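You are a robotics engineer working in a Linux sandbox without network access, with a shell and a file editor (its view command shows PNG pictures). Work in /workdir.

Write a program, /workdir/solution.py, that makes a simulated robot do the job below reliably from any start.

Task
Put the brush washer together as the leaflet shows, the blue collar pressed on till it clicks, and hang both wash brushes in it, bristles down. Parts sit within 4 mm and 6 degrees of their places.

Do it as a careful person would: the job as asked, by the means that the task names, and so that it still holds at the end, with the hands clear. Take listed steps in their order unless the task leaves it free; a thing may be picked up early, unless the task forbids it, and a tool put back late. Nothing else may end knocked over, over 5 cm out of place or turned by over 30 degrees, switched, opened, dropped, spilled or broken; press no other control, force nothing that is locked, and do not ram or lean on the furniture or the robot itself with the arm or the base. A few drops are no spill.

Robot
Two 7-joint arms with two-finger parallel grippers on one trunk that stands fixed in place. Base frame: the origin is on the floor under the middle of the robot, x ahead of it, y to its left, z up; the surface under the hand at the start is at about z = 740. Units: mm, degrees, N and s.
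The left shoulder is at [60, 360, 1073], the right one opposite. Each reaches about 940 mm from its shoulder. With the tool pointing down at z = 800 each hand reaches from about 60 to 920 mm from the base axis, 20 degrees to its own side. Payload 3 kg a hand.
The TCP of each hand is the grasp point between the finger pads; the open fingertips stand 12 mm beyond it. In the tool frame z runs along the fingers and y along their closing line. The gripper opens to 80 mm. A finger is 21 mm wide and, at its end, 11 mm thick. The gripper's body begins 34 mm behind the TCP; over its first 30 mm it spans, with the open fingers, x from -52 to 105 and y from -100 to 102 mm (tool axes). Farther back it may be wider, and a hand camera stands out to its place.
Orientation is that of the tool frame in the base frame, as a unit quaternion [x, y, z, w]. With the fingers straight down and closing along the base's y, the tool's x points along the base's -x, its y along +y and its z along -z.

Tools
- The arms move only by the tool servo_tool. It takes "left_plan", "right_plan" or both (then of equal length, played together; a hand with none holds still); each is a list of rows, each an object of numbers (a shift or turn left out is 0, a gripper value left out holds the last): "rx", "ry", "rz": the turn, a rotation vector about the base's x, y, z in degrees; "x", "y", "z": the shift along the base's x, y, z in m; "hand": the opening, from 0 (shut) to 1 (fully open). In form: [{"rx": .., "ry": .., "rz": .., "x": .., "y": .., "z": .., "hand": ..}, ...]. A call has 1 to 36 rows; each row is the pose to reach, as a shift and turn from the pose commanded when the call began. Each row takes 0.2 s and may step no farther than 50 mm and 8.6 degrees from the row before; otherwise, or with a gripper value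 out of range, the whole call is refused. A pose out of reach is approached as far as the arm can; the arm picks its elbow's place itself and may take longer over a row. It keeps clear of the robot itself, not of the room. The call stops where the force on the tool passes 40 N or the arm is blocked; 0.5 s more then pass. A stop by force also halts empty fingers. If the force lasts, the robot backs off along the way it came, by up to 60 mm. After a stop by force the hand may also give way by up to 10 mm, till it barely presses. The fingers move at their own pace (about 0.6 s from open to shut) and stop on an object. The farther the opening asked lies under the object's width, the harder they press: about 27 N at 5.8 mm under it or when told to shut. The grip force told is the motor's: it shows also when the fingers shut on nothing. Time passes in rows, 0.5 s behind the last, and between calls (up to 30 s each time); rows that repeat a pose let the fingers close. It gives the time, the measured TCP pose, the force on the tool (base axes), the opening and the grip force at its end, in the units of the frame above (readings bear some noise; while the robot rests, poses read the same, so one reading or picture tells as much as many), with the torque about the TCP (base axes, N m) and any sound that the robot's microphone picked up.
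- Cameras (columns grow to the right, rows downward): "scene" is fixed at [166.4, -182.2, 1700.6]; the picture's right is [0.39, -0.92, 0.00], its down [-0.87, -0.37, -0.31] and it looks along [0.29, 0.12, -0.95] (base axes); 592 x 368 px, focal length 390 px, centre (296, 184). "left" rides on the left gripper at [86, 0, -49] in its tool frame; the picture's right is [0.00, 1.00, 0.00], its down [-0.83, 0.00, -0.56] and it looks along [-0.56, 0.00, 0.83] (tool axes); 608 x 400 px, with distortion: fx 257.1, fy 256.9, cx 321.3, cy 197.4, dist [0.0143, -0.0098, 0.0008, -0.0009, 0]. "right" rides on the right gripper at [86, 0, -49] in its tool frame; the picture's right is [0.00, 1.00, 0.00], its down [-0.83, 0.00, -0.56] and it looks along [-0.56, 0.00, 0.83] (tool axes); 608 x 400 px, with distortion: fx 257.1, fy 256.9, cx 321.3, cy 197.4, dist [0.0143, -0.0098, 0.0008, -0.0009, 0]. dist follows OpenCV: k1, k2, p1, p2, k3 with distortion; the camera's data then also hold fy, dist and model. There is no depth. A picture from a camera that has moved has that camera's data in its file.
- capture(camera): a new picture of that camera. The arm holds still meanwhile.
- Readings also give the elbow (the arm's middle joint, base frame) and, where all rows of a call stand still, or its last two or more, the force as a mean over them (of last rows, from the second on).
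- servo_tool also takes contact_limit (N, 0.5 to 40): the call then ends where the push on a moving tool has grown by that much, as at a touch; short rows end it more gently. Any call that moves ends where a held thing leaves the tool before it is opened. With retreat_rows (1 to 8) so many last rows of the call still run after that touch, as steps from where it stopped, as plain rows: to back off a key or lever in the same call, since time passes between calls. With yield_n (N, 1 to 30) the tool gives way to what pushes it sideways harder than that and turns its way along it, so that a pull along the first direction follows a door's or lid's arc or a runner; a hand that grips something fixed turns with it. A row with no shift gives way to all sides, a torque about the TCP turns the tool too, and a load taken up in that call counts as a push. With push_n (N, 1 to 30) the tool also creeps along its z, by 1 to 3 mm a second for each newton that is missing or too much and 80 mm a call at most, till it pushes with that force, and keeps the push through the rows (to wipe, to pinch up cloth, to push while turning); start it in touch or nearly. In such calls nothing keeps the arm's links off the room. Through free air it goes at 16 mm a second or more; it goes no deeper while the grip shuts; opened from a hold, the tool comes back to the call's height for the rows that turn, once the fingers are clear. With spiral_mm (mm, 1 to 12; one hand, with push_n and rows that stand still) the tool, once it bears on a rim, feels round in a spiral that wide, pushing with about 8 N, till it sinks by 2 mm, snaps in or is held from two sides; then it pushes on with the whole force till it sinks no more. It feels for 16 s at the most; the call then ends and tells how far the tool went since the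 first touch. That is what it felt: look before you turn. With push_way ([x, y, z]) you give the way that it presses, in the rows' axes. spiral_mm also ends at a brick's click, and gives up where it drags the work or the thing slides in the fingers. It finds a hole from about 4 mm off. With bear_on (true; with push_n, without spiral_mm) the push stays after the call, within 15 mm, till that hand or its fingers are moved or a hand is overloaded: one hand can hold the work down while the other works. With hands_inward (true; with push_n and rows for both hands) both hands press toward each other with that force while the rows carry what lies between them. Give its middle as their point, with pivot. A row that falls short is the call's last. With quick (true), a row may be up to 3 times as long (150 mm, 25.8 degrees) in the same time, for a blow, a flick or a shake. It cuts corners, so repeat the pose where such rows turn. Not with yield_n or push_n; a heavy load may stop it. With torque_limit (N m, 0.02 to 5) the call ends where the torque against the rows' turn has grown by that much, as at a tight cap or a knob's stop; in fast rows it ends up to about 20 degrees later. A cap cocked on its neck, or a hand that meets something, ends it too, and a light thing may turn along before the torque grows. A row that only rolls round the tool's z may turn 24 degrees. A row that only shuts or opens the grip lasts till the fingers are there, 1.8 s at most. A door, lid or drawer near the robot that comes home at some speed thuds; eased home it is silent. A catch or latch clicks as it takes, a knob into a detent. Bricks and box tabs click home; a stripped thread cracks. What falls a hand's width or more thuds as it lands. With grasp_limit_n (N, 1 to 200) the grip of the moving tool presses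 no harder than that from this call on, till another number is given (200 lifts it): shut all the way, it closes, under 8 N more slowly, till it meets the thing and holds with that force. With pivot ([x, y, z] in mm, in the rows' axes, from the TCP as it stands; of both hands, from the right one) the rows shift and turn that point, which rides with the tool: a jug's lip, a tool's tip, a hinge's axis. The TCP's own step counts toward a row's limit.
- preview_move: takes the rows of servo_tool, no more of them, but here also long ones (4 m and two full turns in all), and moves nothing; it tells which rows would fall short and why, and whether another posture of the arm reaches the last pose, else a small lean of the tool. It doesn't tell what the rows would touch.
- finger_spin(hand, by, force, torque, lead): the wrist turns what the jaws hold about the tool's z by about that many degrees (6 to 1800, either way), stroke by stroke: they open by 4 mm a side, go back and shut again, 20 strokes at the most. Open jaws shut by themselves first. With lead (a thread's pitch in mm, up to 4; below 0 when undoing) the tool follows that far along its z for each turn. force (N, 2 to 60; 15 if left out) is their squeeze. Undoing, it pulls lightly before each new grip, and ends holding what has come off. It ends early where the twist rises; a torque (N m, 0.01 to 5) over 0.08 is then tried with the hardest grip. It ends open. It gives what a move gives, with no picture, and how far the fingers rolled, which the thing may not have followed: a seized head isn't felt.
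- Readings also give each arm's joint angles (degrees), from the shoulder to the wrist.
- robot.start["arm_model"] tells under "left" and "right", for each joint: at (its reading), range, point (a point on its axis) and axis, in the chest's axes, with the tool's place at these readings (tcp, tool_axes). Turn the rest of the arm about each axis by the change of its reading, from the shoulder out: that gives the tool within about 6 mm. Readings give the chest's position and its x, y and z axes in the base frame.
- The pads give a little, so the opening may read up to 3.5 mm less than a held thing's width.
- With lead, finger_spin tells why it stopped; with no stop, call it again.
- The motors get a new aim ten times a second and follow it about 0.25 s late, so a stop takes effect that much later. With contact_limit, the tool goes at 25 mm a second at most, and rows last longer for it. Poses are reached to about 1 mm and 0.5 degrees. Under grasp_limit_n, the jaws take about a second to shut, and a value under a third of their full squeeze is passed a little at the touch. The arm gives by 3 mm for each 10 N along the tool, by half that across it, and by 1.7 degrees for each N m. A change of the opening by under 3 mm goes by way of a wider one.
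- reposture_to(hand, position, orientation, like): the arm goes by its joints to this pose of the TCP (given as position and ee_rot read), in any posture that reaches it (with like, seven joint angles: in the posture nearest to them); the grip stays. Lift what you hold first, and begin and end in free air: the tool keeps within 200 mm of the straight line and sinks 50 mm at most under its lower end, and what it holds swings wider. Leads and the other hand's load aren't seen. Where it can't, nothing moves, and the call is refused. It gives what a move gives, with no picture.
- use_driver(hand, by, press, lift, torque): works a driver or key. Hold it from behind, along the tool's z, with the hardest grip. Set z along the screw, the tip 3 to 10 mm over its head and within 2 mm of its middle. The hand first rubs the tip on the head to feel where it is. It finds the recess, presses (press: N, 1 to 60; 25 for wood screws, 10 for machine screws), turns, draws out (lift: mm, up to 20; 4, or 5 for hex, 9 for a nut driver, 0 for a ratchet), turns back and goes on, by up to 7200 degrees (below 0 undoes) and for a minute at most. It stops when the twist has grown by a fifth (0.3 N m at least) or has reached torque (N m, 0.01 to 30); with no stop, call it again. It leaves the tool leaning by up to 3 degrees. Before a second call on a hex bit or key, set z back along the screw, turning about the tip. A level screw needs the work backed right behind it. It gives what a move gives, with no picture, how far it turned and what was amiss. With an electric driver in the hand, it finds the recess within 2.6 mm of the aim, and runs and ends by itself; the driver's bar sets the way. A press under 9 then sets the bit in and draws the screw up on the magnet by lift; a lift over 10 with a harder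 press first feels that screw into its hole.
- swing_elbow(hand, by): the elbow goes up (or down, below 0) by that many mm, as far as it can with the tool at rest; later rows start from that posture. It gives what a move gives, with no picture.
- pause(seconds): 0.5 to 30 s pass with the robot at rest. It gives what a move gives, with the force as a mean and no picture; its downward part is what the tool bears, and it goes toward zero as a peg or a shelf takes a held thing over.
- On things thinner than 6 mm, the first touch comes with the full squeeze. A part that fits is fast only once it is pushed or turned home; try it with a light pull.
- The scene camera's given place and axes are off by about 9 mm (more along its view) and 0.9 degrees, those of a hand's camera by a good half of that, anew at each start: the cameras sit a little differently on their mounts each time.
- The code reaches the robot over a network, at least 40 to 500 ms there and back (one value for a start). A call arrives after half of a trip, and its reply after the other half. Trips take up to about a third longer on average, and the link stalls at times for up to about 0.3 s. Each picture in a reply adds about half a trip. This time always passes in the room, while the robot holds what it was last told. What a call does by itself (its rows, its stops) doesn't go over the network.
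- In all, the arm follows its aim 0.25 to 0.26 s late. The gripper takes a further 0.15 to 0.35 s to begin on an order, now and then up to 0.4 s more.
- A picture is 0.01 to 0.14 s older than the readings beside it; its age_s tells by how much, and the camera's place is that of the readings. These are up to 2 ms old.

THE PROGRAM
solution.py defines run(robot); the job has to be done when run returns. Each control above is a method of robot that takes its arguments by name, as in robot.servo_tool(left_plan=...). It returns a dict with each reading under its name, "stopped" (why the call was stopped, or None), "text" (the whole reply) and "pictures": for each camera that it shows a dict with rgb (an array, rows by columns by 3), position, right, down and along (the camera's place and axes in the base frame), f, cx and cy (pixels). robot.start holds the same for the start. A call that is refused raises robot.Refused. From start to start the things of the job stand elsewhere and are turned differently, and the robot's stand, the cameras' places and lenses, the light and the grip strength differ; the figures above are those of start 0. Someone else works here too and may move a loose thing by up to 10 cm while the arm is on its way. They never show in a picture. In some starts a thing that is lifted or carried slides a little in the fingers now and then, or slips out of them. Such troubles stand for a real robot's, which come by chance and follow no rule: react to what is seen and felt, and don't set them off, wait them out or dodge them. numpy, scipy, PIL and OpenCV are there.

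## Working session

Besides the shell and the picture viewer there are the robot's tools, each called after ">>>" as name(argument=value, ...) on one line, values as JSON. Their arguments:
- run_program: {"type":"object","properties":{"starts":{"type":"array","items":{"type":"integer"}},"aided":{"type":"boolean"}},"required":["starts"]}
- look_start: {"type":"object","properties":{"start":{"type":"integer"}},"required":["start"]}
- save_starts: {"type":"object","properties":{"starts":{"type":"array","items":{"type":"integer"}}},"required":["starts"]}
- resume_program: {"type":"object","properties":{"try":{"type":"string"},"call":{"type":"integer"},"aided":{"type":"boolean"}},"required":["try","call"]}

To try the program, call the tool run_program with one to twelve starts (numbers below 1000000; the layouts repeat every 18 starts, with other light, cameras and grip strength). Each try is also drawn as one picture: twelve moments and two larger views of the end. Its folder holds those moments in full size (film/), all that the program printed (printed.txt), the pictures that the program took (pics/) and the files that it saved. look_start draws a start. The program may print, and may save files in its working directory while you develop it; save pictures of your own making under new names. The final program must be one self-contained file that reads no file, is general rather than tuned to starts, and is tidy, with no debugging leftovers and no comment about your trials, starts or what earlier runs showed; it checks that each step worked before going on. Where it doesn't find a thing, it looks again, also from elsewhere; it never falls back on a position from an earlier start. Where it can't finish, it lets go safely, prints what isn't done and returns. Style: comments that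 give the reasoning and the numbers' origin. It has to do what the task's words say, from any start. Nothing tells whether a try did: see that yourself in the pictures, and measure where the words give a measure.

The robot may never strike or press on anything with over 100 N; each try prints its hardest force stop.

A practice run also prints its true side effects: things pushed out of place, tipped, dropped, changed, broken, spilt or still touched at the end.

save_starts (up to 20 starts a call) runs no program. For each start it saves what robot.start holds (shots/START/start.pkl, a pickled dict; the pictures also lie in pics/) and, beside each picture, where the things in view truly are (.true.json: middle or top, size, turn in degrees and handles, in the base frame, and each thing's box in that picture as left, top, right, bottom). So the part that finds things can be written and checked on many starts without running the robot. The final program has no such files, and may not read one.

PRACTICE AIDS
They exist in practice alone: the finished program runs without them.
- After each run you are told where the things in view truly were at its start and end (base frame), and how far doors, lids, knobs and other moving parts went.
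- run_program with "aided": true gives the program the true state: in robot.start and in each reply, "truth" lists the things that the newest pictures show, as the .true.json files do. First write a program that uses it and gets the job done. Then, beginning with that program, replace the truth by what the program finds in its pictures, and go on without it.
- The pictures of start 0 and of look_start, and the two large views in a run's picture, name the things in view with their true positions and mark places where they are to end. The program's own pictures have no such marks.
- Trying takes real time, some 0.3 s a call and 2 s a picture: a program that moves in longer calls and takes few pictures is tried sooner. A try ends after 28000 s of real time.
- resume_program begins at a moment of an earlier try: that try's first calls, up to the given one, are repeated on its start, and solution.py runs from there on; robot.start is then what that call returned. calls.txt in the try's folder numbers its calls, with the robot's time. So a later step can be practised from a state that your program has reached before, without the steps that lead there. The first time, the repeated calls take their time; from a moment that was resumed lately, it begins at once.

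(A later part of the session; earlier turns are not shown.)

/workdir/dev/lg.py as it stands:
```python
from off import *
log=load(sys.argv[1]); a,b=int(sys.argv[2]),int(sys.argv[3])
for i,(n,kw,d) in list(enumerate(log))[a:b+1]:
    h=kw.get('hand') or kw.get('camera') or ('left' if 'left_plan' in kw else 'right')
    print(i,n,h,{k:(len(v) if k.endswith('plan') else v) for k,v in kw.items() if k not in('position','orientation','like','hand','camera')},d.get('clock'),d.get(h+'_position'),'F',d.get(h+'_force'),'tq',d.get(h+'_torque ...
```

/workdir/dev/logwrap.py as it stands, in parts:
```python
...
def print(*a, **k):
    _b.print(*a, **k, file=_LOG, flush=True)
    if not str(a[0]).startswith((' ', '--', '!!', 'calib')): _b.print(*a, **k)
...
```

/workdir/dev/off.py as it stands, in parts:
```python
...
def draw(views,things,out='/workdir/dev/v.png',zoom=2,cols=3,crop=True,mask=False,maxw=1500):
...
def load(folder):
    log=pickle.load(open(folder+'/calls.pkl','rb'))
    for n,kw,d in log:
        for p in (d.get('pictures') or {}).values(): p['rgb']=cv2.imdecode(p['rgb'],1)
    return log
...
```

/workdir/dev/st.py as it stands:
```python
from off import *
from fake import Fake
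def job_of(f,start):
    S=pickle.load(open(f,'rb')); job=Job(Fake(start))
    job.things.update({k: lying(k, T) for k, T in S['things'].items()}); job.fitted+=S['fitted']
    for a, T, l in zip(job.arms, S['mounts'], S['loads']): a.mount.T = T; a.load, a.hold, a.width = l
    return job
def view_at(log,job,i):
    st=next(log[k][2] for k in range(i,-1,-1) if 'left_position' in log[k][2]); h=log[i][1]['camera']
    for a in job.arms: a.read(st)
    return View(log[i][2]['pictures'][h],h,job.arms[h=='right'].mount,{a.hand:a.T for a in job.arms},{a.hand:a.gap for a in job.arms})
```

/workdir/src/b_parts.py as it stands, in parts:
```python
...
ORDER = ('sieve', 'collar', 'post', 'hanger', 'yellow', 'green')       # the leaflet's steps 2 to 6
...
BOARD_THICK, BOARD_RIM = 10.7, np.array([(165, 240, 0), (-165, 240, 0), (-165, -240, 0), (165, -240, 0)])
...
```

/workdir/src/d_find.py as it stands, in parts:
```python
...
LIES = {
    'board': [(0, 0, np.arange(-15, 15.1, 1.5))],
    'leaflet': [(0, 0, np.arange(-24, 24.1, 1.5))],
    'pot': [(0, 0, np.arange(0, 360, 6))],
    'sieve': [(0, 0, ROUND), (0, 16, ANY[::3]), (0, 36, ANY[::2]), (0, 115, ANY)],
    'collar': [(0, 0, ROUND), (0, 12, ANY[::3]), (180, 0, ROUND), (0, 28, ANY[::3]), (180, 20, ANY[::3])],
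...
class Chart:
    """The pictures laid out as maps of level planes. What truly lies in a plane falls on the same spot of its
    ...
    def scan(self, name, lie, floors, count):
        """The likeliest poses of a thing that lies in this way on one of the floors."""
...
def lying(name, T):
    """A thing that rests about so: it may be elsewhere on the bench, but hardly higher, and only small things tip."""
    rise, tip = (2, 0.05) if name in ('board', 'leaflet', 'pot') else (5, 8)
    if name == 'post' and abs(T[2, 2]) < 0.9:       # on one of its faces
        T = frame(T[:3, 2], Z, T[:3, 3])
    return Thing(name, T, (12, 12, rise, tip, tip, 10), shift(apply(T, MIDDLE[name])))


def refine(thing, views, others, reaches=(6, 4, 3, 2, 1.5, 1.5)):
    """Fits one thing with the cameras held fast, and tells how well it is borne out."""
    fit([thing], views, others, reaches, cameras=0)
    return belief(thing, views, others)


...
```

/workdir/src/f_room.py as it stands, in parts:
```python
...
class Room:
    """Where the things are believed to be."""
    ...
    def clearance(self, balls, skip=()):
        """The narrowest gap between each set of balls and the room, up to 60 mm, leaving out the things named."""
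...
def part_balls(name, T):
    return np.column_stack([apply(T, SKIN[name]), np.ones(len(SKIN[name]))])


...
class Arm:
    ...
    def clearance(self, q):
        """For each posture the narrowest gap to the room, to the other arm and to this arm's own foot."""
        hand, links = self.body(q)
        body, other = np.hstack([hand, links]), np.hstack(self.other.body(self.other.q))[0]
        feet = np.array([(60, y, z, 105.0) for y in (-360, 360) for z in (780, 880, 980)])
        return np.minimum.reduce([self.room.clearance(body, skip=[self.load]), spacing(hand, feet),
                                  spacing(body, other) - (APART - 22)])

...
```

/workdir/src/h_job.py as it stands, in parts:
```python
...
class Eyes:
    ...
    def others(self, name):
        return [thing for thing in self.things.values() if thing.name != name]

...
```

View /workdir/runs/019_start30/film.png

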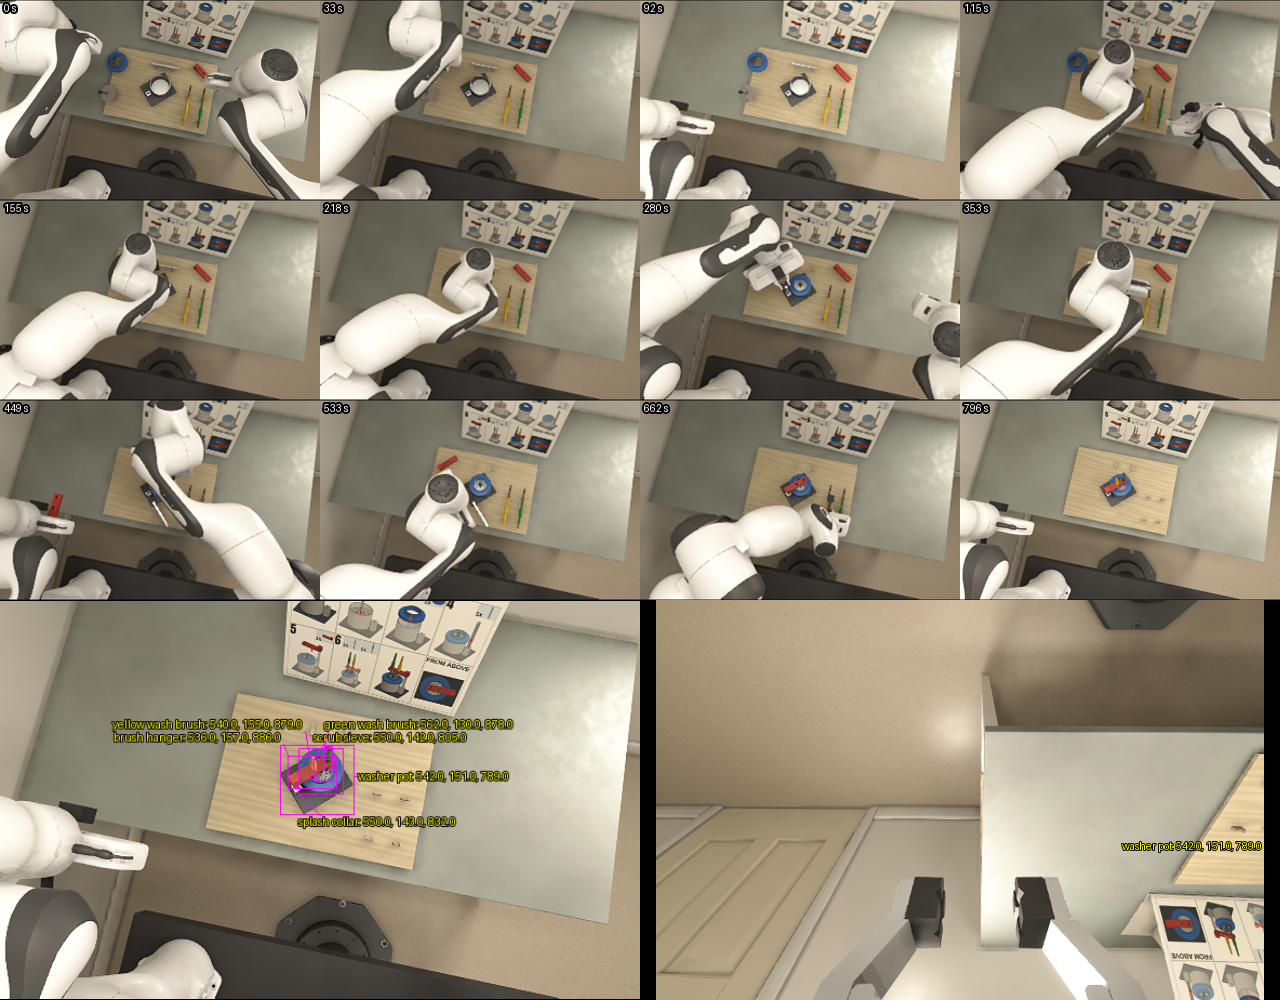

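```bash
cd /workdir; grep -n "" runs/018_start30/printed.txt | sed -n '28,70p' | cut -c1-200; cat dev/pic.py; cd dev; python lg.py ../runs/019_start30 0 36 | cut -c1-200
```

```text
28:      lost: stopped in row 10 (left hand): the held thing left the tool; the commanded pose is now the measured one 0.1 [574.  204.  902.8] {'stopped in row 10 (left hand)': 'the held thing left th
29:collar: the collar has slipped out of the fingers
30:!! setback at call 52 [('left', None, 0.1, array([574. , 204. , 902.8])), ('right', None, 79.8, array([ 290. , -560.5, 1091.2]))] {'collar'}
31:-- call 53 clock 158.9 cpu 79 ['sieve']
32:   in place collar 0.00
33:   on washer collar 0.02 [ 0.01  2.44  9.58 -0.63  3.    0.06]
34:   spot collar 0.83 (array([610.36, 298.51, 761.15]), array([-0.,  0.,  1.]))
35:   seated collar [  72.32 -150.15  -69.51] tilt 0.2
36:   plan collar left cost 2.0 grip at [ 0.  0. 25.] along [ 0.  0. -1.] x [-1.  0.  0.]
37:   there collar 0.82 moved 1.2 [-0.33  0.22  0.97  0.12  0.15 -0.  ]
38:   there collar 0.80 moved 0.2 [ 0.01 -0.04  0.08  0.03 -0.08 -0.  ]
39:   gap 57.9 miss [0.57 0.14 0.39 0.32 0.05 0.14] [-0.16 -0.07  0.07]
40:      follow right [ 49.  -5. -18. 145.  58.  25. -95.] [ 23.  -4.   7. 145.  61.  27. -97.] (0.7559948625393639, 0.13180245671097776) False
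41:   watcher cost 3.1 [ -88.79 -331.37  138.6 ] jaw [ 0.73  0.68 -0.  ] [ 27.7  -4.4   3.  144.9  60.5  26.7 -96.7]
42:   held collar score 0.80 pot 0.71 slid [-0.01  0.24 -0.08 -0.16 -0.12 -0.  ] off [ 0.85  0.93 48.36  0.1  -0.33  0.  ] [0.79 0.84 0.79 0.66]
43:-- call 78 clock 218.9 cpu 105 ['sieve']
44:   held collar score 0.80 pot 0.67 slid [-0.1  -0.19  0.2   0.03  0.04  0.  ] off [-0.36 -0.18 14.96  0.36  0.21 -0.  ] [0.79 0.83 0.71 0.63]
45:   hover h 10.4 off [-0.28 -0.09  0.   -0.43 -0.   -0.  ] F [-0.04 -0.32 -0.16] tq [-0.03  0.    0.02] gap 57.3 {}
46:      heard snap
47:   lowered h 0.2 off [-0.18 -0.08  0.   -0.08 -0.23 -0.  ] F [-4.57  1.56  6.99] tq [-0.07  0.05  0.02] gap 57.3 {'heard': 'snap', 'stopped in row 5 (left hand)': "the force on the tool changed by 
48:   held collar score 0.77 pot 0.64 slid [-0.47  0.32  0.08 -0.02  0.16 -0.  ] off [-0.11  0.02  0.08 -0.06 -0.07 -0.  ] [0.82 0.81 0.57 0.6 ]
49:   in place collar 0.79
50:   seated collar [ 0.03 -0.11 -0.22] tilt 0.1
51:-- call 89 clock 240.8 cpu 107 ['sieve', 'collar']
52:   plan post left cost 5.7 grip at [  7.  -0. 120.] along [-0.84  0.   -0.54] x [ 0.54 -0.   -0.84]
53:   there post 0.64 moved 2.2 [-0.47  1.46 -1.59  0.48  0.18  0.  ]
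54:   there post 0.60 moved 1.3 [-1.12  0.06  0.02  0.28  0.99 -0.  ]
55:   gap 9.1 miss [-0.13 -0.54  1.48  0.02  1.05  0.13] [-0.06 -0.25  0.13]
56:      heard pop
57:      follow left [ -29.   24.   38.  115.   27.   84. -140.] [   4.   20.    2.  114.   37.   91. -148.] (0.41888237641498444, 0.3077125383853482) False
58:   watcher cost 2.0 [-223.9    59.99   93.65] jaw [ 0.67 -0.74  0.  ] [  38.2   27.8   28.7  117.8  -91.4   42.4 -181.3]
59:   held post score 0.72 pot 0.76 slid [ 0.84 -0.75 -0.14 -0.09  0.55  0.13] off [ 1.96  1.34 73.31 -0.25 -0.73 -0.26] [0.64 0.71 0.   0.75]
60:-- call 102 clock 272.7 cpu 117 ['sieve', 'collar']
61:   held post score 0.62 pot 0.74 slid [-0.01  0.13  0.06 -0.12  0.11  0.18] off [ 0.78  0.13 40.12 -0.02 -0.29 -0.15] [0.71 0.71 0.   0.73]
62:   hover h 37.5 off [-0.59 -0.47  0.    0.16  0.14  0.38] F [-0.01 -0.21 -0.53] tq [0.01 0.   0.  ] gap 9.1 {}
63:   lowered h -0.7 off [-0.4  -0.04  0.   -0.06  0.16 -0.04] F [-1.27  0.85  8.07] tq [0.04 0.02 0.  ] gap 9.1 {'stopped in row 6 (left hand)': "the force on the tool changed by as much as was asked
64:   held post score 0.72 pot 0.70 slid [ 0.7   0.    0.03  0.16 -0.31 -0.24] off [-0.39  0.11 -1.31  0.23  0.47 -0.29] [0.64 0.72 0.57 0.71]
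65:   in place post 0.78
66:   seated post [0.14 0.21 0.37] tilt 0.3
67:-- call 113 clock 301.7 cpu 118 ['sieve', 'post']
68:      follow left [ -26.   10.   29.  123.   22.   57. -118.] [   3.    8.   -0.  122.   27.   59. -121.] (0.9724251842146069, 0.1960365127994286) False
69:   in place collar 0.82
70:   seated collar [-0.26  0.13 -0.94] tilt 0.2
# pic.py run scale cols call[:x,y,w,h] ...  -> dev/v.png
from off import *
log=load(sys.argv[1]); s=float(sys.argv[2]); cols=int(sys.argv[3]); ims=[]
for a in sys.argv[4:]:
    i,*c=a.split(':'); d=log[int(i)][2]; im=list(d['pictures'].values())[0]['rgb'][::-1,::-1,::-1]
    if c: x,y,w,h=map(int,c[0].split(',')); im=im[y:y+h,x:x+w]
    im=cv2.resize(im,None,fx=s,fy=s,interpolation=cv2.INTER_CUBIC if s>1 else cv2.INTER_AREA); cv2.putText(im,i,(4,16),0,0.55,(0,0,255),2); ims.append(im)
H=max(i.shape[0] for i in ims); W=max(i.shape[1] for i in ims)
ims=[cv2.copyMakeBorder(i,0,H-i.shape[0],0,W-i.shape[1],0) for i in ims]
while len(ims)%cols: ims.append(np.zeros_like(ims[0]))
cv2.imwrite('/workdir/dev/v.png',np.vstack([np.hstack(ims[i:i+cols]) for i in range(0,len(ims),cols)]))
0 start right {} 299.1 [369.2, 195.9, 889.5] F [-1.6, -0.6, 0.6] tq [0.01, 0.01, -0.01] gap 79.8  {'arm_model': "{'left': {'at': [-3.7, -10.4, -1.99, 124.89, -0.39, 65.51, -5.49], 'range': [[-164.0, 1
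1 servo_tool right {'right_plan': 23} 305.2 [539.5, -372.2, 1065.0] F [-0.4, -0.4, -0.1] tq [0.02, 0.0, 0.02] gap 79.8  
2 servo_tool right {'right_plan': 21} 310.1 [289.8, -559.9, 1090.4] F [1.2, 0.5, 0.4] tq [0.01, 0.0, 0.02] gap 79.8  
3 servo_tool left {'left_plan': 9} 313.5 [591.3, 276.2, 979.2] F [0.3, 0.3, -0.4] tq [0.01, 0.02, 0.0] gap 79.8  
4 reposture_to left {} 315.1 [591.0, 276.0, 978.2] F [0.4, 0.7, 0.8] tq [0.0, 0.01, 0.01] gap 79.8  
5 capture left {} None None F None tq None gap None  
6 servo_tool left {'left_plan': 21} 321.3 [413.3, 113.7, 979.4] F [-0.6, 0.8, 0.1] tq [0.04, 0.03, -0.02] gap 79.8  
7 capture left {} None None F None tq None gap None  
8 servo_tool left {'left_plan': 9} 324.9 [484.0, 58.2, 1004.8] F [0.2, 0.7, -0.1] tq [-0.04, -0.01, 0.03] gap 79.8  
9 capture left {} None None F None tq None gap None  
10 servo_tool left {'left_plan': 11} 328.9 [491.3, 143.3, 1027.7] F [-0.7, -1.2, 0.0] tq [-0.05, -0.02, -0.02] gap 79.8  
11 capture left {} None None F None tq None gap None  
12 servo_tool left {'left_plan': 18} 335.1 [590.8, 275.9, 979.1] F [-0.4, 0.1, -0.2] tq [0.0, 0.01, 0.02] gap 79.8  
13 capture left {} None None F None tq None gap None  
14 servo_tool left {'left_plan': 21} 341.1 [413.1, 113.2, 978.1] F [0.7, 0.2, -0.5] tq [0.0, 0.02, 0.0] gap 79.8  
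15 reposture_to left {} 342.9 [413.4, 112.9, 979.0] F [0.0, -1.1, 0.4] tq [-0.01, 0.03, 0.0] gap 79.8  
16 capture left {} None None F None tq None gap None  
17 servo_tool left {'left_plan': 9} 346.4 [483.9, 58.4, 1004.5] F [0.3, -0.3, 0.3] tq [-0.02, 0.03, 0.01] gap 79.8  
18 capture left {} None None F None tq None gap None  
19 servo_tool left {'left_plan': 11} 350.3 [491.0, 142.9, 1027.9] F [-0.5, 0.0, 0.0] tq [0.01, -0.02, -0.01] gap 79.8  
20 capture left {} None None F None tq None gap None  
21 servo_tool left {'left_plan': 4} 353.4 [491.1, 142.8, 1027.7] F [0.4, 0.6, 0.4] tq [0.03, 0.0, -0.01] gap 0.1  
22 servo_tool left {'left_plan': 7} 356.8 [562.5, 184.8, 890.9] F [-0.5, -0.4, 0.4] tq [0.0, 0.02, -0.01] gap 0.1  
23 servo_tool left {'left_plan': 6, 'contact_limit': 5} 359.4 [562.9, 185.6, 850.8] F [-0.2, -0.7, 0.1] tq [0.02, 0.02, 0.01] gap 0.1  
24 servo_tool left {'left_plan': 15, 'contact_limit': 14.0} 363.2 [562.9, 185.5, 843.1] F [-0.8, 0.8, 2.2] tq [0.03, 0.0, 0.02] gap 0.1 stopped in row 15 (left hand): the force on the tool changed by 
25 servo_tool left {'left_plan': 6, 'contact_limit': 10} 366.2 [562.5, 184.5, 889.6] F [-0.3, -0.5, -0.8] tq [0.05, 0.01, 0.03] gap 0.1  
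26 servo_tool left {'left_plan': 18} 374.4 [680.0, -1.7, 825.0] F [0.1, -0.1, -0.2] tq [-0.01, 0.04, 0.0] gap 33.9  
27 capture left {} None None F None tq None gap None  
28 servo_tool left {'left_plan': 6, 'contact_limit': 6} 377.8 [680.2, -2.4, 775.6] F [0.1, -0.1, -0.4] tq [0.02, -0.01, -0.02] gap 33.9  
29 capture left {} None None F None tq None gap None  
30 servo_tool left {'left_plan': 4} 380.0 [680.3, -2.4, 775.6] F [-0.4, 1.1, -0.7] tq [-0.01, 0.01, -0.03] gap 18.6  
31 servo_tool left {'left_plan': 7, 'contact_limit': 10} 383.5 [680.0, -2.2, 834.9] F [0.0, -0.2, -0.4] tq [0.04, -0.01, -0.03] gap 18.6  
32 servo_tool left {'left_plan': 14} 387.5 [507.5, 188.3, 960.5] F [0.3, -0.7, 0.6] tq [0.06, -0.04, 0.01] gap 18.6  
33 servo_tool right {'right_plan': 20} 395.1 [553.6, 14.5, 1015.0] F [0.4, -0.7, 0.4] tq [0.01, 0.03, -0.01] gap 79.8  
34 capture left {} None None F None tq None gap None  
35 capture right {} None None F None tq None gap None  
36 servo_tool left {'left_plan': 15} 400.6 [320.8, 438.7, 1090.1] F [0.2, 0.6, -1.0] tq [-0.02, 0.03, -0.02] gap 18.6  
```

```bash
cd /workdir/dev; OMP_NUM_THREADS=1 python pic.py ../runs/019_start30 0.7 3 5 11 13 20 34 35
```

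```text
(no output)
```

View /workdir/dev/v.png

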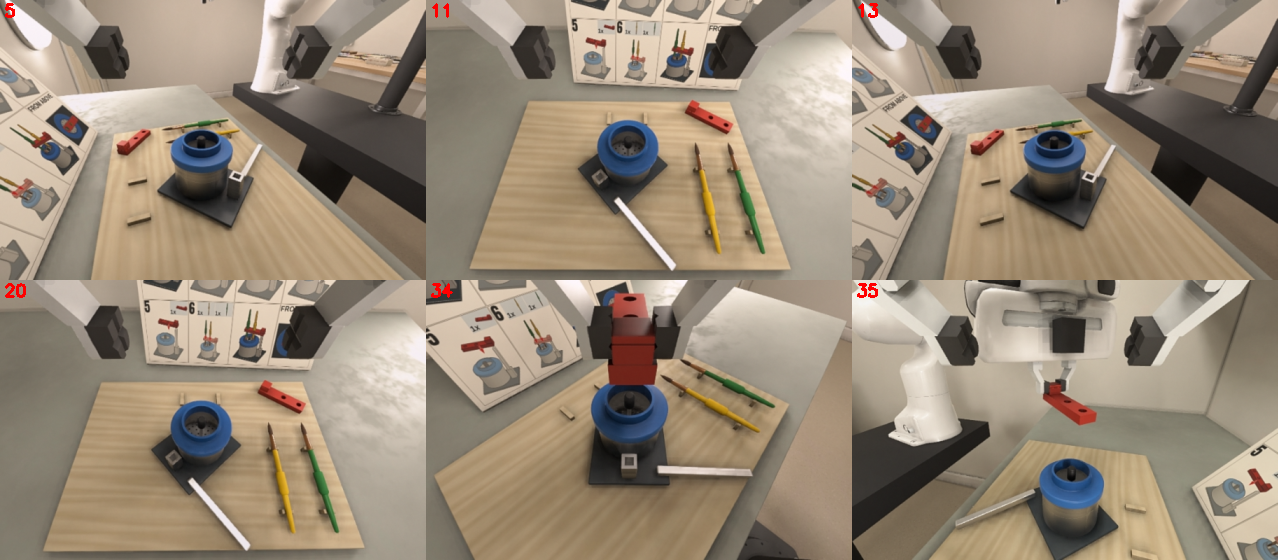

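```bash
cd /workdir/dev; OMP_NUM_THREADS=1 python pic.py ../runs/019_start30 1 1 0; cp v.png v2.png; python pic.py ../runs/018_start30 1 1 113; python - <<E
import cv2,numpy as np
cv2.imwrite('v.png',np.hstack([cv2.imread('v2.png'),cv2.imread('v.png')]))
E
```

```text
(no output)
```

View /workdir/dev/v.png

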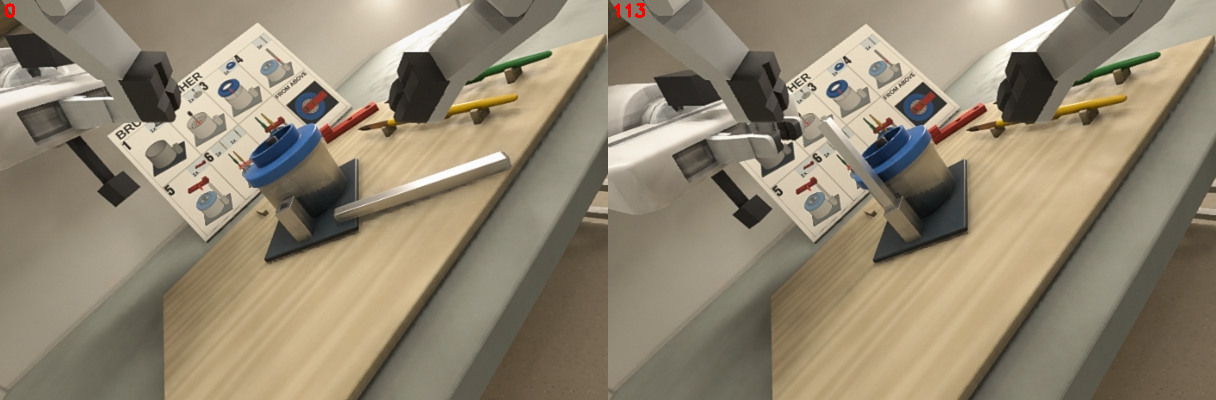

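```bash
cd /workdir/dev; cat off.py t14.py; python lg.py ../runs/019_start30 36 82 | grep -v servo_tool | cut -c1-60 | tr '\n' ';'; ls ../runs/019_start30
```

```text
import pickle,sys,time,glob,json
for f in sorted(glob.glob('/workdir/src/*.py')): exec(compile(open(f).read(),f,'exec'))
np.set_printoptions(suppress=True,linewidth=170,precision=2)
def draw(views,things,out='/workdir/dev/v.png',zoom=2,cols=3,crop=True,mask=False,maxw=1500):
    ims=[]
    for v in views:
        im=v.rgb[:,:,::-1].copy()
        if mask: im[v.open==0]//=2
        im=cv2.resize(im,None,fx=zoom,fy=zoom,interpolation=cv2.INTER_CUBIC); al=[]
        for t in things:
            _,p,n=v.outline(t,things); al.append(p)
            for u in p: cv2.circle(im,tuple(int(round(a)) for a in (u+0.5)*zoom-0.5),1 if zoom>1.5 else 0,(0,255,0) if t.name!='green' else (255,0,255),-1)
        al=np.vstack(al) if al else []
        if crop and len(al):
            lo=np.maximum(al.min(0)*zoom-25,0).astype(int); hi=(al.max(0)*zoom+25).astype(int); im=im[lo[1]:hi[1],lo[0]:hi[0]]
        ims.append(im[::-1,::-1])
    H=max(i.shape[0] for i in ims); W=max(i.shape[1] for i in ims)
    ims=[cv2.copyMakeBorder(i,0,H-i.shape[0],0,W-i.shape[1],0) for i in ims]
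    while len(ims)%cols: ims.append(np.zeros_like(ims[0]))
    im=np.vstack([np.hstack(ims[i:i+cols]) for i in range(0,len(ims),cols)]); s=min(1,maxw/max(im.shape))
    cv2.imwrite(out,cv2.resize(im,None,fx=s,fy=s,interpolation=cv2.INTER_AREA))
def load(folder):
    log=pickle.load(open(folder+'/calls.pkl','rb'))
    for n,kw,d in log:
        for p in (d.get('pictures') or {}).values(): p['rgb']=cv2.imdecode(p['rgb'],1)
    return log
def views_of(log):
    M={h:Unknown(np.eye(4),(5,5,5,.7,.7,.7)) for h in('left','right')}; V=[]; truth={}
    for n,kw,d in log:
        for t in d.get('truth') or []: truth.setdefault(t['name'],t)
        if 'left_position' in d: st=d
        if n=='capture':
            h=kw['camera']; V.append(View(d['pictures'][h],h,M[h],{k:pose(Rotation.from_quat(st[k+'_ee_rot']).as_matrix(),st[k+'_position']) for k in M},{k:st[k+'_finger_gap'] for k in M}))
    return V,M,truth
NAMES=dict(pot='washer pot',sieve='scrub sieve',post='square post',hanger='brush hanger',green='green wash brush',yellow='yellow wash brush',collar='splash collar',board='brush washer board',leaflet='brush washer leaflet')
def tell(t,truth,sc=0):
    k=truth.get(NAMES[t.name]) if t else None
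    if t is None: print('   none'); return
    m=t.middle
    print('  %-8s score %.2f at %s yaw %.0f tilt %.1f'%(t.name,sc,m.round(1),bearing(t.T[:3,0]),angle(t.T[:3,2],Z)), '' if not k else '| off %s truth yaw %s tilt %s'%((m-k['centre']).round(1),k['yaw'],k.get('tilt')))
_extra=lambda a:''
# replay see_held over a range of calls
from st import *
import off
run,n,st,last=sys.argv[1],*map(int,sys.argv[2:5])
log=load('/workdir/runs/'+run)
import glob
for f in sorted(glob.glob(f'/workdir/runs/{run}/state_*.pkl'),key=lambda f:int(f.split('_')[-1][:-4])):
    S=pickle.load(open(f,'rb'))
    if 'pot' in S['things'] and S['n']<last+25: print(S['n'],S['fitted'],apply(S['things']['pot'],(61,0,47.5)),'%.2f'%bearing(S['things']['pot'][:3,0]))
job=job_of(f'/workdir/runs/{run}/state_{st}.pkl',n); arm=next(a for a in job.arms if a.load)
if len(sys.argv)>5: job.move_washer(pickle.load(open(f'/workdir/runs/{run}/state_{sys.argv[5]}.pkl','rb'))['things']['pot'])
off.print=lambda *a,**k: None
for i in range(st-1,last):
    if log[i][0]==log[i+1][0]=='capture':
        V=[view_at(log,job,i),view_at(log,job,i+1)]; it=iter(V); arm.look=arm.other.look=lambda: next(it)
        job.see_held(arm); P=job.things['pot'].T
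        print(i,'socket',apply(P,(61,0,47.5)),'%.2f'%bearing(P[:3,0]),'tip',job.things[arm.load].T[:3,3],'tool',arm.T[:3,3],'hold',arm.hold[:3,3],'noise',offset(np.eye(4),V[1].noise.T))
print('watcher',V[1].T[:3,3])
38 capture right {} None None F None tq None gap None  ;40 capture right {} None None F None tq None gap None  ;42 capture right {} None None F None tq None gap None  ;44 capture right {} None None F None tq None gap None  ;46 capture right {} None None F None tq None gap None  ;48 capture right {} None None F None tq None gap None  ;50 capture right {} None None F None tq None gap None  ;52 capture right {} None None F None tq None gap None  ;54 capture right {} None None F None tq None gap None  ;56 capture right {} None None F None tq None gap None  ;58 capture right {} None None F None tq None gap None  ;60 reposture_to right {} 474.6 [419.9, -170.2, 973.1] F [0.0;61 capture right {} None None F None tq None gap None  ;63 capture right {} None None F None tq None gap None  ;70 capture left {} None None F None tq None gap None  ;72 reposture_to left {} 514.1 [412.1, 113.8, 978.8] F [0.0, ;73 capture left {} None None F None tq None gap None  ;75 capture left {} None None F None tq None gap None  ;77 capture left {} None None F None tq None gap None  ;79 capture left {} None None F None tq None gap None  ;81 capture left {} None None F None tq None gap None  ;calls.pkl
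calls.txt
film
film.png
log.txt
pics
printed.txt
solution.py
state_113.pkl
state_124.pkl
state_138.pkl
state_148.pkl
state_181.pkl
state_206.pkl
state_217.pkl
state_234.pkl
state_248.pkl
state_260.pkl
state_269.pkl
state_282.pkl
state_291.pkl
```

```bash
cd /workdir/dev; cat st.py; cat > t15.py <<'E'
# replay a search: run layout state name calls...
from st import *
run,n,st,name=sys.argv[1],int(sys.argv[2]),int(sys.argv[3]),sys.argv[4]
log=load('/workdir/runs/'+run); job=job_of(f'/workdir/runs/{run}/state_{st}.pkl',n)
V=[view_at(log,job,int(i)) for i in sys.argv[5:]]
if name in job.things: del job.things[name]
spot=job.things['pot'].middle; area=spot[:2]-260,spot[:2]+260
level=job.things['board'].T[2,3]; known=job.others(name)
chart=Chart(name,V,known,area); L=[]
for lie in LIES[name]:
    for T in chart.scan(name,lie,[level,level-BOARD_THICK,level+8],8):
        t=lying(name,T); m=t.middle; s=refine(t,V,known); print(lie[:2],m,T[:3,2],'->',t.middle,t.T[:3,2],'%.2f'%s); L.append((s,t))
draw(V,[max(L,key=lambda r:r[0])[1]],crop=False,zoom=1)
E
OMP_NUM_THREADS=1 python t15.py 019_start30 12 148 post 46 48 50
```

```text
from off import *
from fake import Fake
def job_of(f,start):
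    S=pickle.load(open(f,'rb')); job=Job(Fake(start))
    job.things.update({k: lying(k, T) for k, T in S['things'].items()}); job.fitted+=S['fitted']
    for a, T, l in zip(job.arms, S['mounts'], S['loads']): a.mount.T = T; a.load, a.hold, a.width = l
    return job
def view_at(log,job,i):
    st=next(log[k][2] for k in range(i,-1,-1) if 'left_position' in log[k][2]); h=log[i][1]['camera']
    for a in job.arms: a.read(st)
    return View(log[i][2]['pictures'][h],h,job.arms[h=='right'].mount,{a.hand:a.T for a in job.arms},{a.hand:a.gap for a in job.arms})
(0, 90) [288.51 255.7  755.22] [1. 0. 0.] -> [285.17 259.44 750.38] [ 0.98  0.12 -0.17] 0.30
(0, 90) [348.51 343.2  755.22] [0. 1. 0.] -> [346.73 342.33 751.63] [-0.02  1.   -0.06] 0.32
(0, 90) [483.51 -46.8  744.52] [0.99 0.16 0.  ] -> [481.96 -51.46 747.2 ] [ 0.98  0.17 -0.01] 0.26
(0, 90) [288.51 255.7  755.22] [-1.    0.05  0.  ] -> [284.94 260.11 750.68] [-0.98 -0.07  0.18] 0.22
(0, 90) [436.01 123.2  744.52] [0.74 0.67 0.  ] -> [434.22 121.64 760.75] [0.74 0.67 0.07] 0.37
(0, 90) [291.01  53.2  755.22] [1. 0. 0.] -> [290.34  54.63 753.49] [ 1.   -0.01  0.05] 0.14
(0, 90) [483.51 -49.3  744.52] [-0.99  0.16  0.  ] -> [481.53 -53.16 747.72] [-0.99  0.08 -0.1 ] 0.31
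(0, 90) [518.51 -41.8  755.22] [-0.99  0.16  0.  ] -> [519.17 -44.87 755.67] [-0.99  0.11 -0.04] 0.31
(0, 83) [291.01 243.2  771.16] [-0.98 -0.16  0.12] -> [291.   247.5  766.38] [-0.91 -0.31  0.26] 0.16
(0, 83) [291.01 265.7  771.16] [-0.98 -0.16  0.12] -> [291.56 269.   767.77] [-0.93 -0.3   0.21] 0.19
(0, 83) [288.51 255.7  752.46] [ 0.99 -0.1   0.12] -> [285.72 258.01 752.19] [ 0.99 -0.09  0.12] 0.09
(0, 83) [641.01 250.7  752.46] [ 0.16 -0.98  0.12] -> [638.2  252.13 751.87] [ 0.12 -0.99  0.05] 0.16
(0, 83) [506.01  93.2  752.46] [-0.7   0.7   0.12] -> [508.94  96.31 749.3 ] [-0.67  0.74 -0.  ] 0.22
(0, 83) [661.01 250.7  752.46] [-0.16 -0.98  0.12] -> [661.61 251.31 748.78] [-0.16 -0.99  0.06] 0.17
(0, 83) [288.51 283.2  752.46] [0.99 0.   0.12] -> [286.35 284.75 750.56] [1.   0.06 0.02] 0.25
(0, 83) [446.01  23.2  771.16] [-0.98 -0.16  0.12] -> [450.61  18.91 766.35] [-0.99 -0.12  0.06] 0.30
```

View /workdir/dev/v.png

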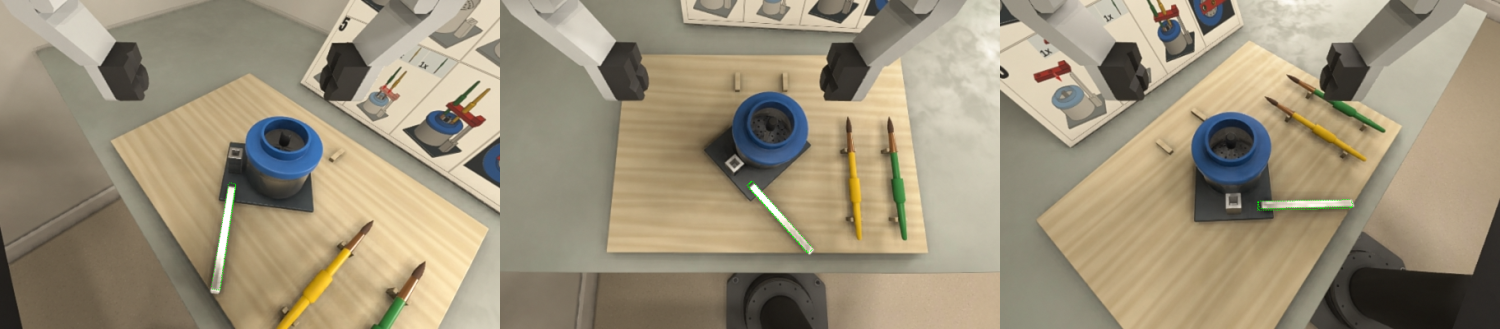

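```bash
cd /workdir/dev; cat > t16.py <<'E'
from st import *
import re
for run in sorted(glob.glob('/workdir/runs/01[5-9]*')):
    fs=sorted(glob.glob(run+'/state_*.pkl'),key=lambda f:int(f.split('_')[-1][:-4]))
    for f in fs:
        S=pickle.load(open(f,'rb'))
        if 'pot' in S['things']:
            room=Room(); room.things.update({k:lying(k,T) for k,T in S['things'].items()})
            print(run[-11:],S['n'],{n:round(room.clearance(part_balls(n,room.things[n].T)[None],skip=[n])[0],1) for n in ORDER if n in room.things}); break
E
OMP_NUM_THREADS=1 python t16.py | sed 's/np.float64//g'; cd ..; for r in runs/01[5-9]*; do f=$r/log.txt; [ -f $f ] || f=$r/printed.txt; awk -v r=$r '/^-- call/{c=$3} /^   spot/{ if (c>0) print r,c,$0}' $f | cut -c1-140; done
```

```text
/015_start0 24 {'sieve': (-1.7), 'collar': (-1.8), 'post': (-1.1), 'hanger': (-1.2), 'yellow': (-2.8), 'green': (-2.7)}
/015_start3 24 {'sieve': (-6.1), 'collar': (-2.4), 'post': (-1.1), 'hanger': (-1.9), 'yellow': (-2.7), 'green': (-2.4)}
016_start20 23 {'sieve': (-1.2), 'collar': (-1.7), 'post': (-1.9), 'hanger': (-1.0), 'yellow': (-2.5), 'green': (-2.4)}
016_start22 24 {'sieve': (-4.8), 'collar': (-1.9), 'post': (-1.2), 'hanger': (-1.6), 'yellow': (-2.5), 'green': (-2.3)}
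016_start25 24 {'sieve': (-5.7), 'collar': (-2.0), 'post': (-0.9), 'hanger': (-3.0), 'yellow': (-2.6), 'green': (-2.5)}
017_start19 24 {'sieve': (-5.3), 'collar': (-1.7), 'post': (-1.5), 'hanger': (-1.3), 'yellow': (-2.5), 'green': (-2.5)}
017_start23 23 {'sieve': (-5.9), 'collar': (-2.5), 'post': (-1.3), 'hanger': (-2.3), 'yellow': (-2.6), 'green': (-2.4)}
017_start31 23 {'sieve': (-5.0), 'collar': (-1.8), 'post': (-1.9), 'hanger': (-1.7), 'yellow': (-2.3), 'green': (-2.3)}
017_start32 23 {'sieve': (-4.8), 'collar': (-2.1), 'post': (-1.9), 'hanger': (-1.4), 'yellow': (-2.5), 'green': (-2.5)}
017_start34 24 {'sieve': (-1.2), 'collar': (-2.3), 'post': (-0.9), 'hanger': (-1.8), 'yellow': (-2.6), 'green': (-2.6)}
017_start35 24 {'sieve': (-10.0), 'collar': (-1.9), 'post': (-1.5), 'hanger': (-1.1), 'yellow': (-2.5), 'green': (-2.4)}
018_start24 23 {'sieve': (-1.1), 'collar': (-1.9), 'post': (-1.6), 'hanger': (-1.4), 'yellow': (-2.7), 'green': (-2.6)}
018_start27 23 {'sieve': (-0.9), 'collar': (-1.0), 'post': (-1.6), 'hanger': (-1.4), 'yellow': (-2.4), 'green': (-2.3)}
018_start28 23 {'sieve': (-1.1), 'collar': (-2.0), 'post': (-0.8), 'hanger': (-1.3), 'yellow': (-2.5), 'green': (-2.5)}
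018_start29 24 {'sieve': (-6.2), 'collar': (-1.2), 'post': (-1.7), 'hanger': (-1.3), 'yellow': (-2.6), 'green': (-2.6)}
018_start30 23 {'sieve': (-4.3), 'collar': (-2.0), 'post': (-1.6), 'hanger': (-1.4), 'yellow': (-2.6), 'green': (-2.5)}
018_start33 23 {'sieve': (-6.5), 'collar': (-1.6), 'post': (-1.2), 'hanger': (-1.5), 'yellow': (-2.4), 'green': (-2.3)}
018_start37 24 {'sieve': (-5.3), 'collar': (-1.4), 'post': (-1.8), 'hanger': (-1.5), 'yellow': (-2.5), 'green': (-2.4)}
018_start49 24 {'sieve': (-4.6), 'collar': (-2.6), 'post': (-1.6), 'hanger': (-1.9), 'yellow': (-2.5), 'green': (-2.4)}
018_start50 24 {'sieve': (-4.7), 'collar': (-2.0), 'post': (-1.8), 'hanger': (-1.5), 'yellow': (-2.5), 'green': (-2.4)}
018_start53 24 {'sieve': (-9.7), 'collar': (-1.8), 'post': (-1.8), 'hanger': (-1.2), 'yellow': (-2.5), 'green': (-2.4)}
019_start30 113 {'sieve': (-0.5), 'collar': (-0.6), 'post': (-5.6), 'hanger': (-1.4), 'yellow': (-2.6), 'green': (-2.5)}
runs/016_start20 130    spot yellow 0.74 (array([609.89, 149.56, 757.29]), array([ 0.07,  1.  , -0.  ]))
runs/016_start20 154    spot yellow 0.74 (array([610.2 , 149.66, 756.99]), array([ 0.07,  1.  , -0.  ]))
runs/016_start22 59    spot collar 0.85 (array([686.32, 270.18, 761.48]), array([0., 0., 1.]))
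runs/016_start22 133    spot hanger 0.77 (array([720.05, -58.56, 755.58]), array([-0.01, -0.02,  1.  ]))
runs/016_start22 162    spot yellow 0.75 (array([692.53, 256.77, 757.08]), array([-0.07, -1.  , -0.  ]))
runs/016_start25 136    spot yellow 0.69 (array([479.09,  -0.2 , 764.72]), array([-1.  ,  0.01,  0.  ]))
runs/016_start25 136    spot yellow 0.74 (array([630.49, 277.35, 757.77]), array([-0.05, -1.  , -0.01]))
runs/016_start25 199    spot green 0.75 (array([478.11, -64.98, 764.42]), array([-1.  ,  0.01,  0.  ]))
runs/017_start31 23    spot sieve 0.88 (array([390.04, 245.68, 760.17]), array([-0.2 ,  0.14,  0.97]))
runs/017_start31 32    spot sieve 0.87 (array([390.21, 245.68, 759.72]), array([-0.2 ,  0.13,  0.97]))
runs/017_start31 39    spot sieve 0.89 (array([390.11, 245.83, 759.61]), array([-0.2 ,  0.13,  0.97]))
runs/017_start31 46    spot sieve 0.87 (array([389.95, 245.62, 760.64]), array([-0.2 ,  0.13,  0.97]))
runs/017_start31 53    spot sieve 0.87 (array([390.22, 245.87, 759.56]), array([-0.2 ,  0.14,  0.97]))
runs/017_start31 60    spot sieve 0.89 (array([390.16, 245.69, 759.94]), array([-0.2 ,  0.13,  0.97]))
runs/017_start31 67    spot sieve 0.89 (array([390.  , 245.63, 760.26]), array([-0.2 ,  0.13,  0.97]))
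runs/017_start32 130    spot yellow 0.70 (array([525.15, -63.23, 765.08]), array([-1.  ,  0.09,  0.  ]))
runs/017_start32 143    spot yellow 0.71 (array([525.17, -63.22, 765.07]), array([-1.  ,  0.09,  0.  ]))
runs/017_start32 143    spot yellow 0.77 (array([704.1 , 203.23, 757.63]), array([ 0.01, -1.  , -0.01]))
runs/017_start34 34    spot sieve 0.88 (array([563.95,  96.61, 762.87]), array([ 0., -0.,  1.]))
runs/017_start34 125    spot hanger 0.85 (array([ 782.28, -142.36,  744.9 ]), array([-0.02, -0.  ,  1.  ]))
runs/017_start35 130    spot post 0.85 (array([444.05, -25.66, 755.13]), array([-0.79,  0.61,  0.  ]))
runs/017_start35 154    spot post 0.81 (array([443.79, -24.64, 755.32]), array([-0.77,  0.64,  0.  ]))
runs/017_start35 167    spot post 0.81 (array([442.98, -24.22, 755.5 ]), array([-0.77,  0.64, -0.  ]))
runs/017_start35 207    spot hanger 0.89 (array([ 712.48, -117.57,  757.3 ]), array([-0.,  0.,  1.]))
runs/017_start35 243    spot yellow 0.76 (array([521.98, -74.11, 765.08]), array([-1.  ,  0.02,  0.  ]))
runs/018_start24 26    spot sieve 0.86 (array([561.23, 150.67, 763.04]), array([0., 0., 1.]))
runs/018_start24 67    spot collar 0.80 (array([642.94,  95.78, 766.46]), array([0.07, 0.06, 1.  ]))
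runs/018_start27 71    spot post 0.63 (array([661.57,  67.53, 762.73]), array([0.01, 1.  , 0.02]))
runs/018_start29 63    spot collar 0.89 (array([671.41, 293.17, 751.53]), array([-0., -0.,  1.]))
runs/018_start30 53    spot collar 0.83 (array([610.36, 298.51, 761.15]), array([-0.,  0.,  1.]))
runs/018_start30 134    spot collar 0.84 (array([636.69, 319.04, 760.86]), array([0., 0., 1.]))
runs/018_start30 150    spot collar 0.86 (array([636.14, 320.48, 761.75]), array([0., 0., 1.]))
runs/018_start30 168    spot collar 0.85 (array([636.43, 318.36, 761.46]), array([0., 0., 1.]))
runs/018_start30 185    spot collar 0.85 (array([638.69, 319.22, 761.24]), array([0., 0., 1.]))
runs/018_start30 201    spot collar 0.85 (array([635.99, 318.13, 761.44]), array([0., 0., 1.]))
runs/018_start30 218    spot collar 0.84 (array([636.52, 318.6 , 761.37]), array([0., 0., 1.]))
runs/018_start49 117    spot yellow 0.74 (array([623.74, 254.59, 756.88]), array([-0.03, -1.  , -0.01]))
runs/018_start50 32    spot sieve 0.79 (array([548.15, 297.56, 760.15]), array([0.07, 0.26, 0.96]))
runs/018_start50 95    spot post 0.48 (array([ 506.35, -132.04,  751.54]), array([-0.99,  0.02, -0.13]))
runs/018_start50 95    spot post 0.63 (array([779.99, 172.11, 754.46]), array([-0.99,  0.13, -0.05]))
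runs/018_start50 113    spot post 0.71 (array([776.93, 172.45, 755.62]), array([-0.99,  0.13, -0.01]))
runs/018_start50 164    spot yellow 0.72 (array([705.99, 202.07, 758.25]), array([ 0.01, -1.  , -0.  ]))
runs/018_start53 74    spot post 0.73 (array([686.95,  63.51, 761.12]), array([0.46, 0.88, 0.08]))
runs/018_start53 85    spot post 0.66 (array([686.97,  63.77, 761.28]), array([0.47, 0.88, 0.07]))
runs/019_start30 148    spot post 0.43 (array([503.06, 103.44, 758.79]), array([-0.65,  0.73,  0.22]))
runs/019_start30 148    spot post 0.27 (array([287.81, 214.24, 753.89]), array([ 1.  ,  0.01, -0.02]))
runs/019_start30 148    spot post 0.48 (array([286.07, 306.9 , 761.35]), array([-1.  , -0.04,  0.03]))
runs/019_start30 148    spot post 0.51 (array([505.86, 117.83, 755.41]), array([-0.68,  0.73,  0.03]))
runs/019_start30 181    spot post 0.80 (array([431.29, 118.35, 758.75]), array([0.74, 0.67, 0.08]))
runs/019_start30 217    spot hanger 0.85 (array([635.92, 317.48, 755.58]), array([-0.01,  0.  ,  1.  ]))
```

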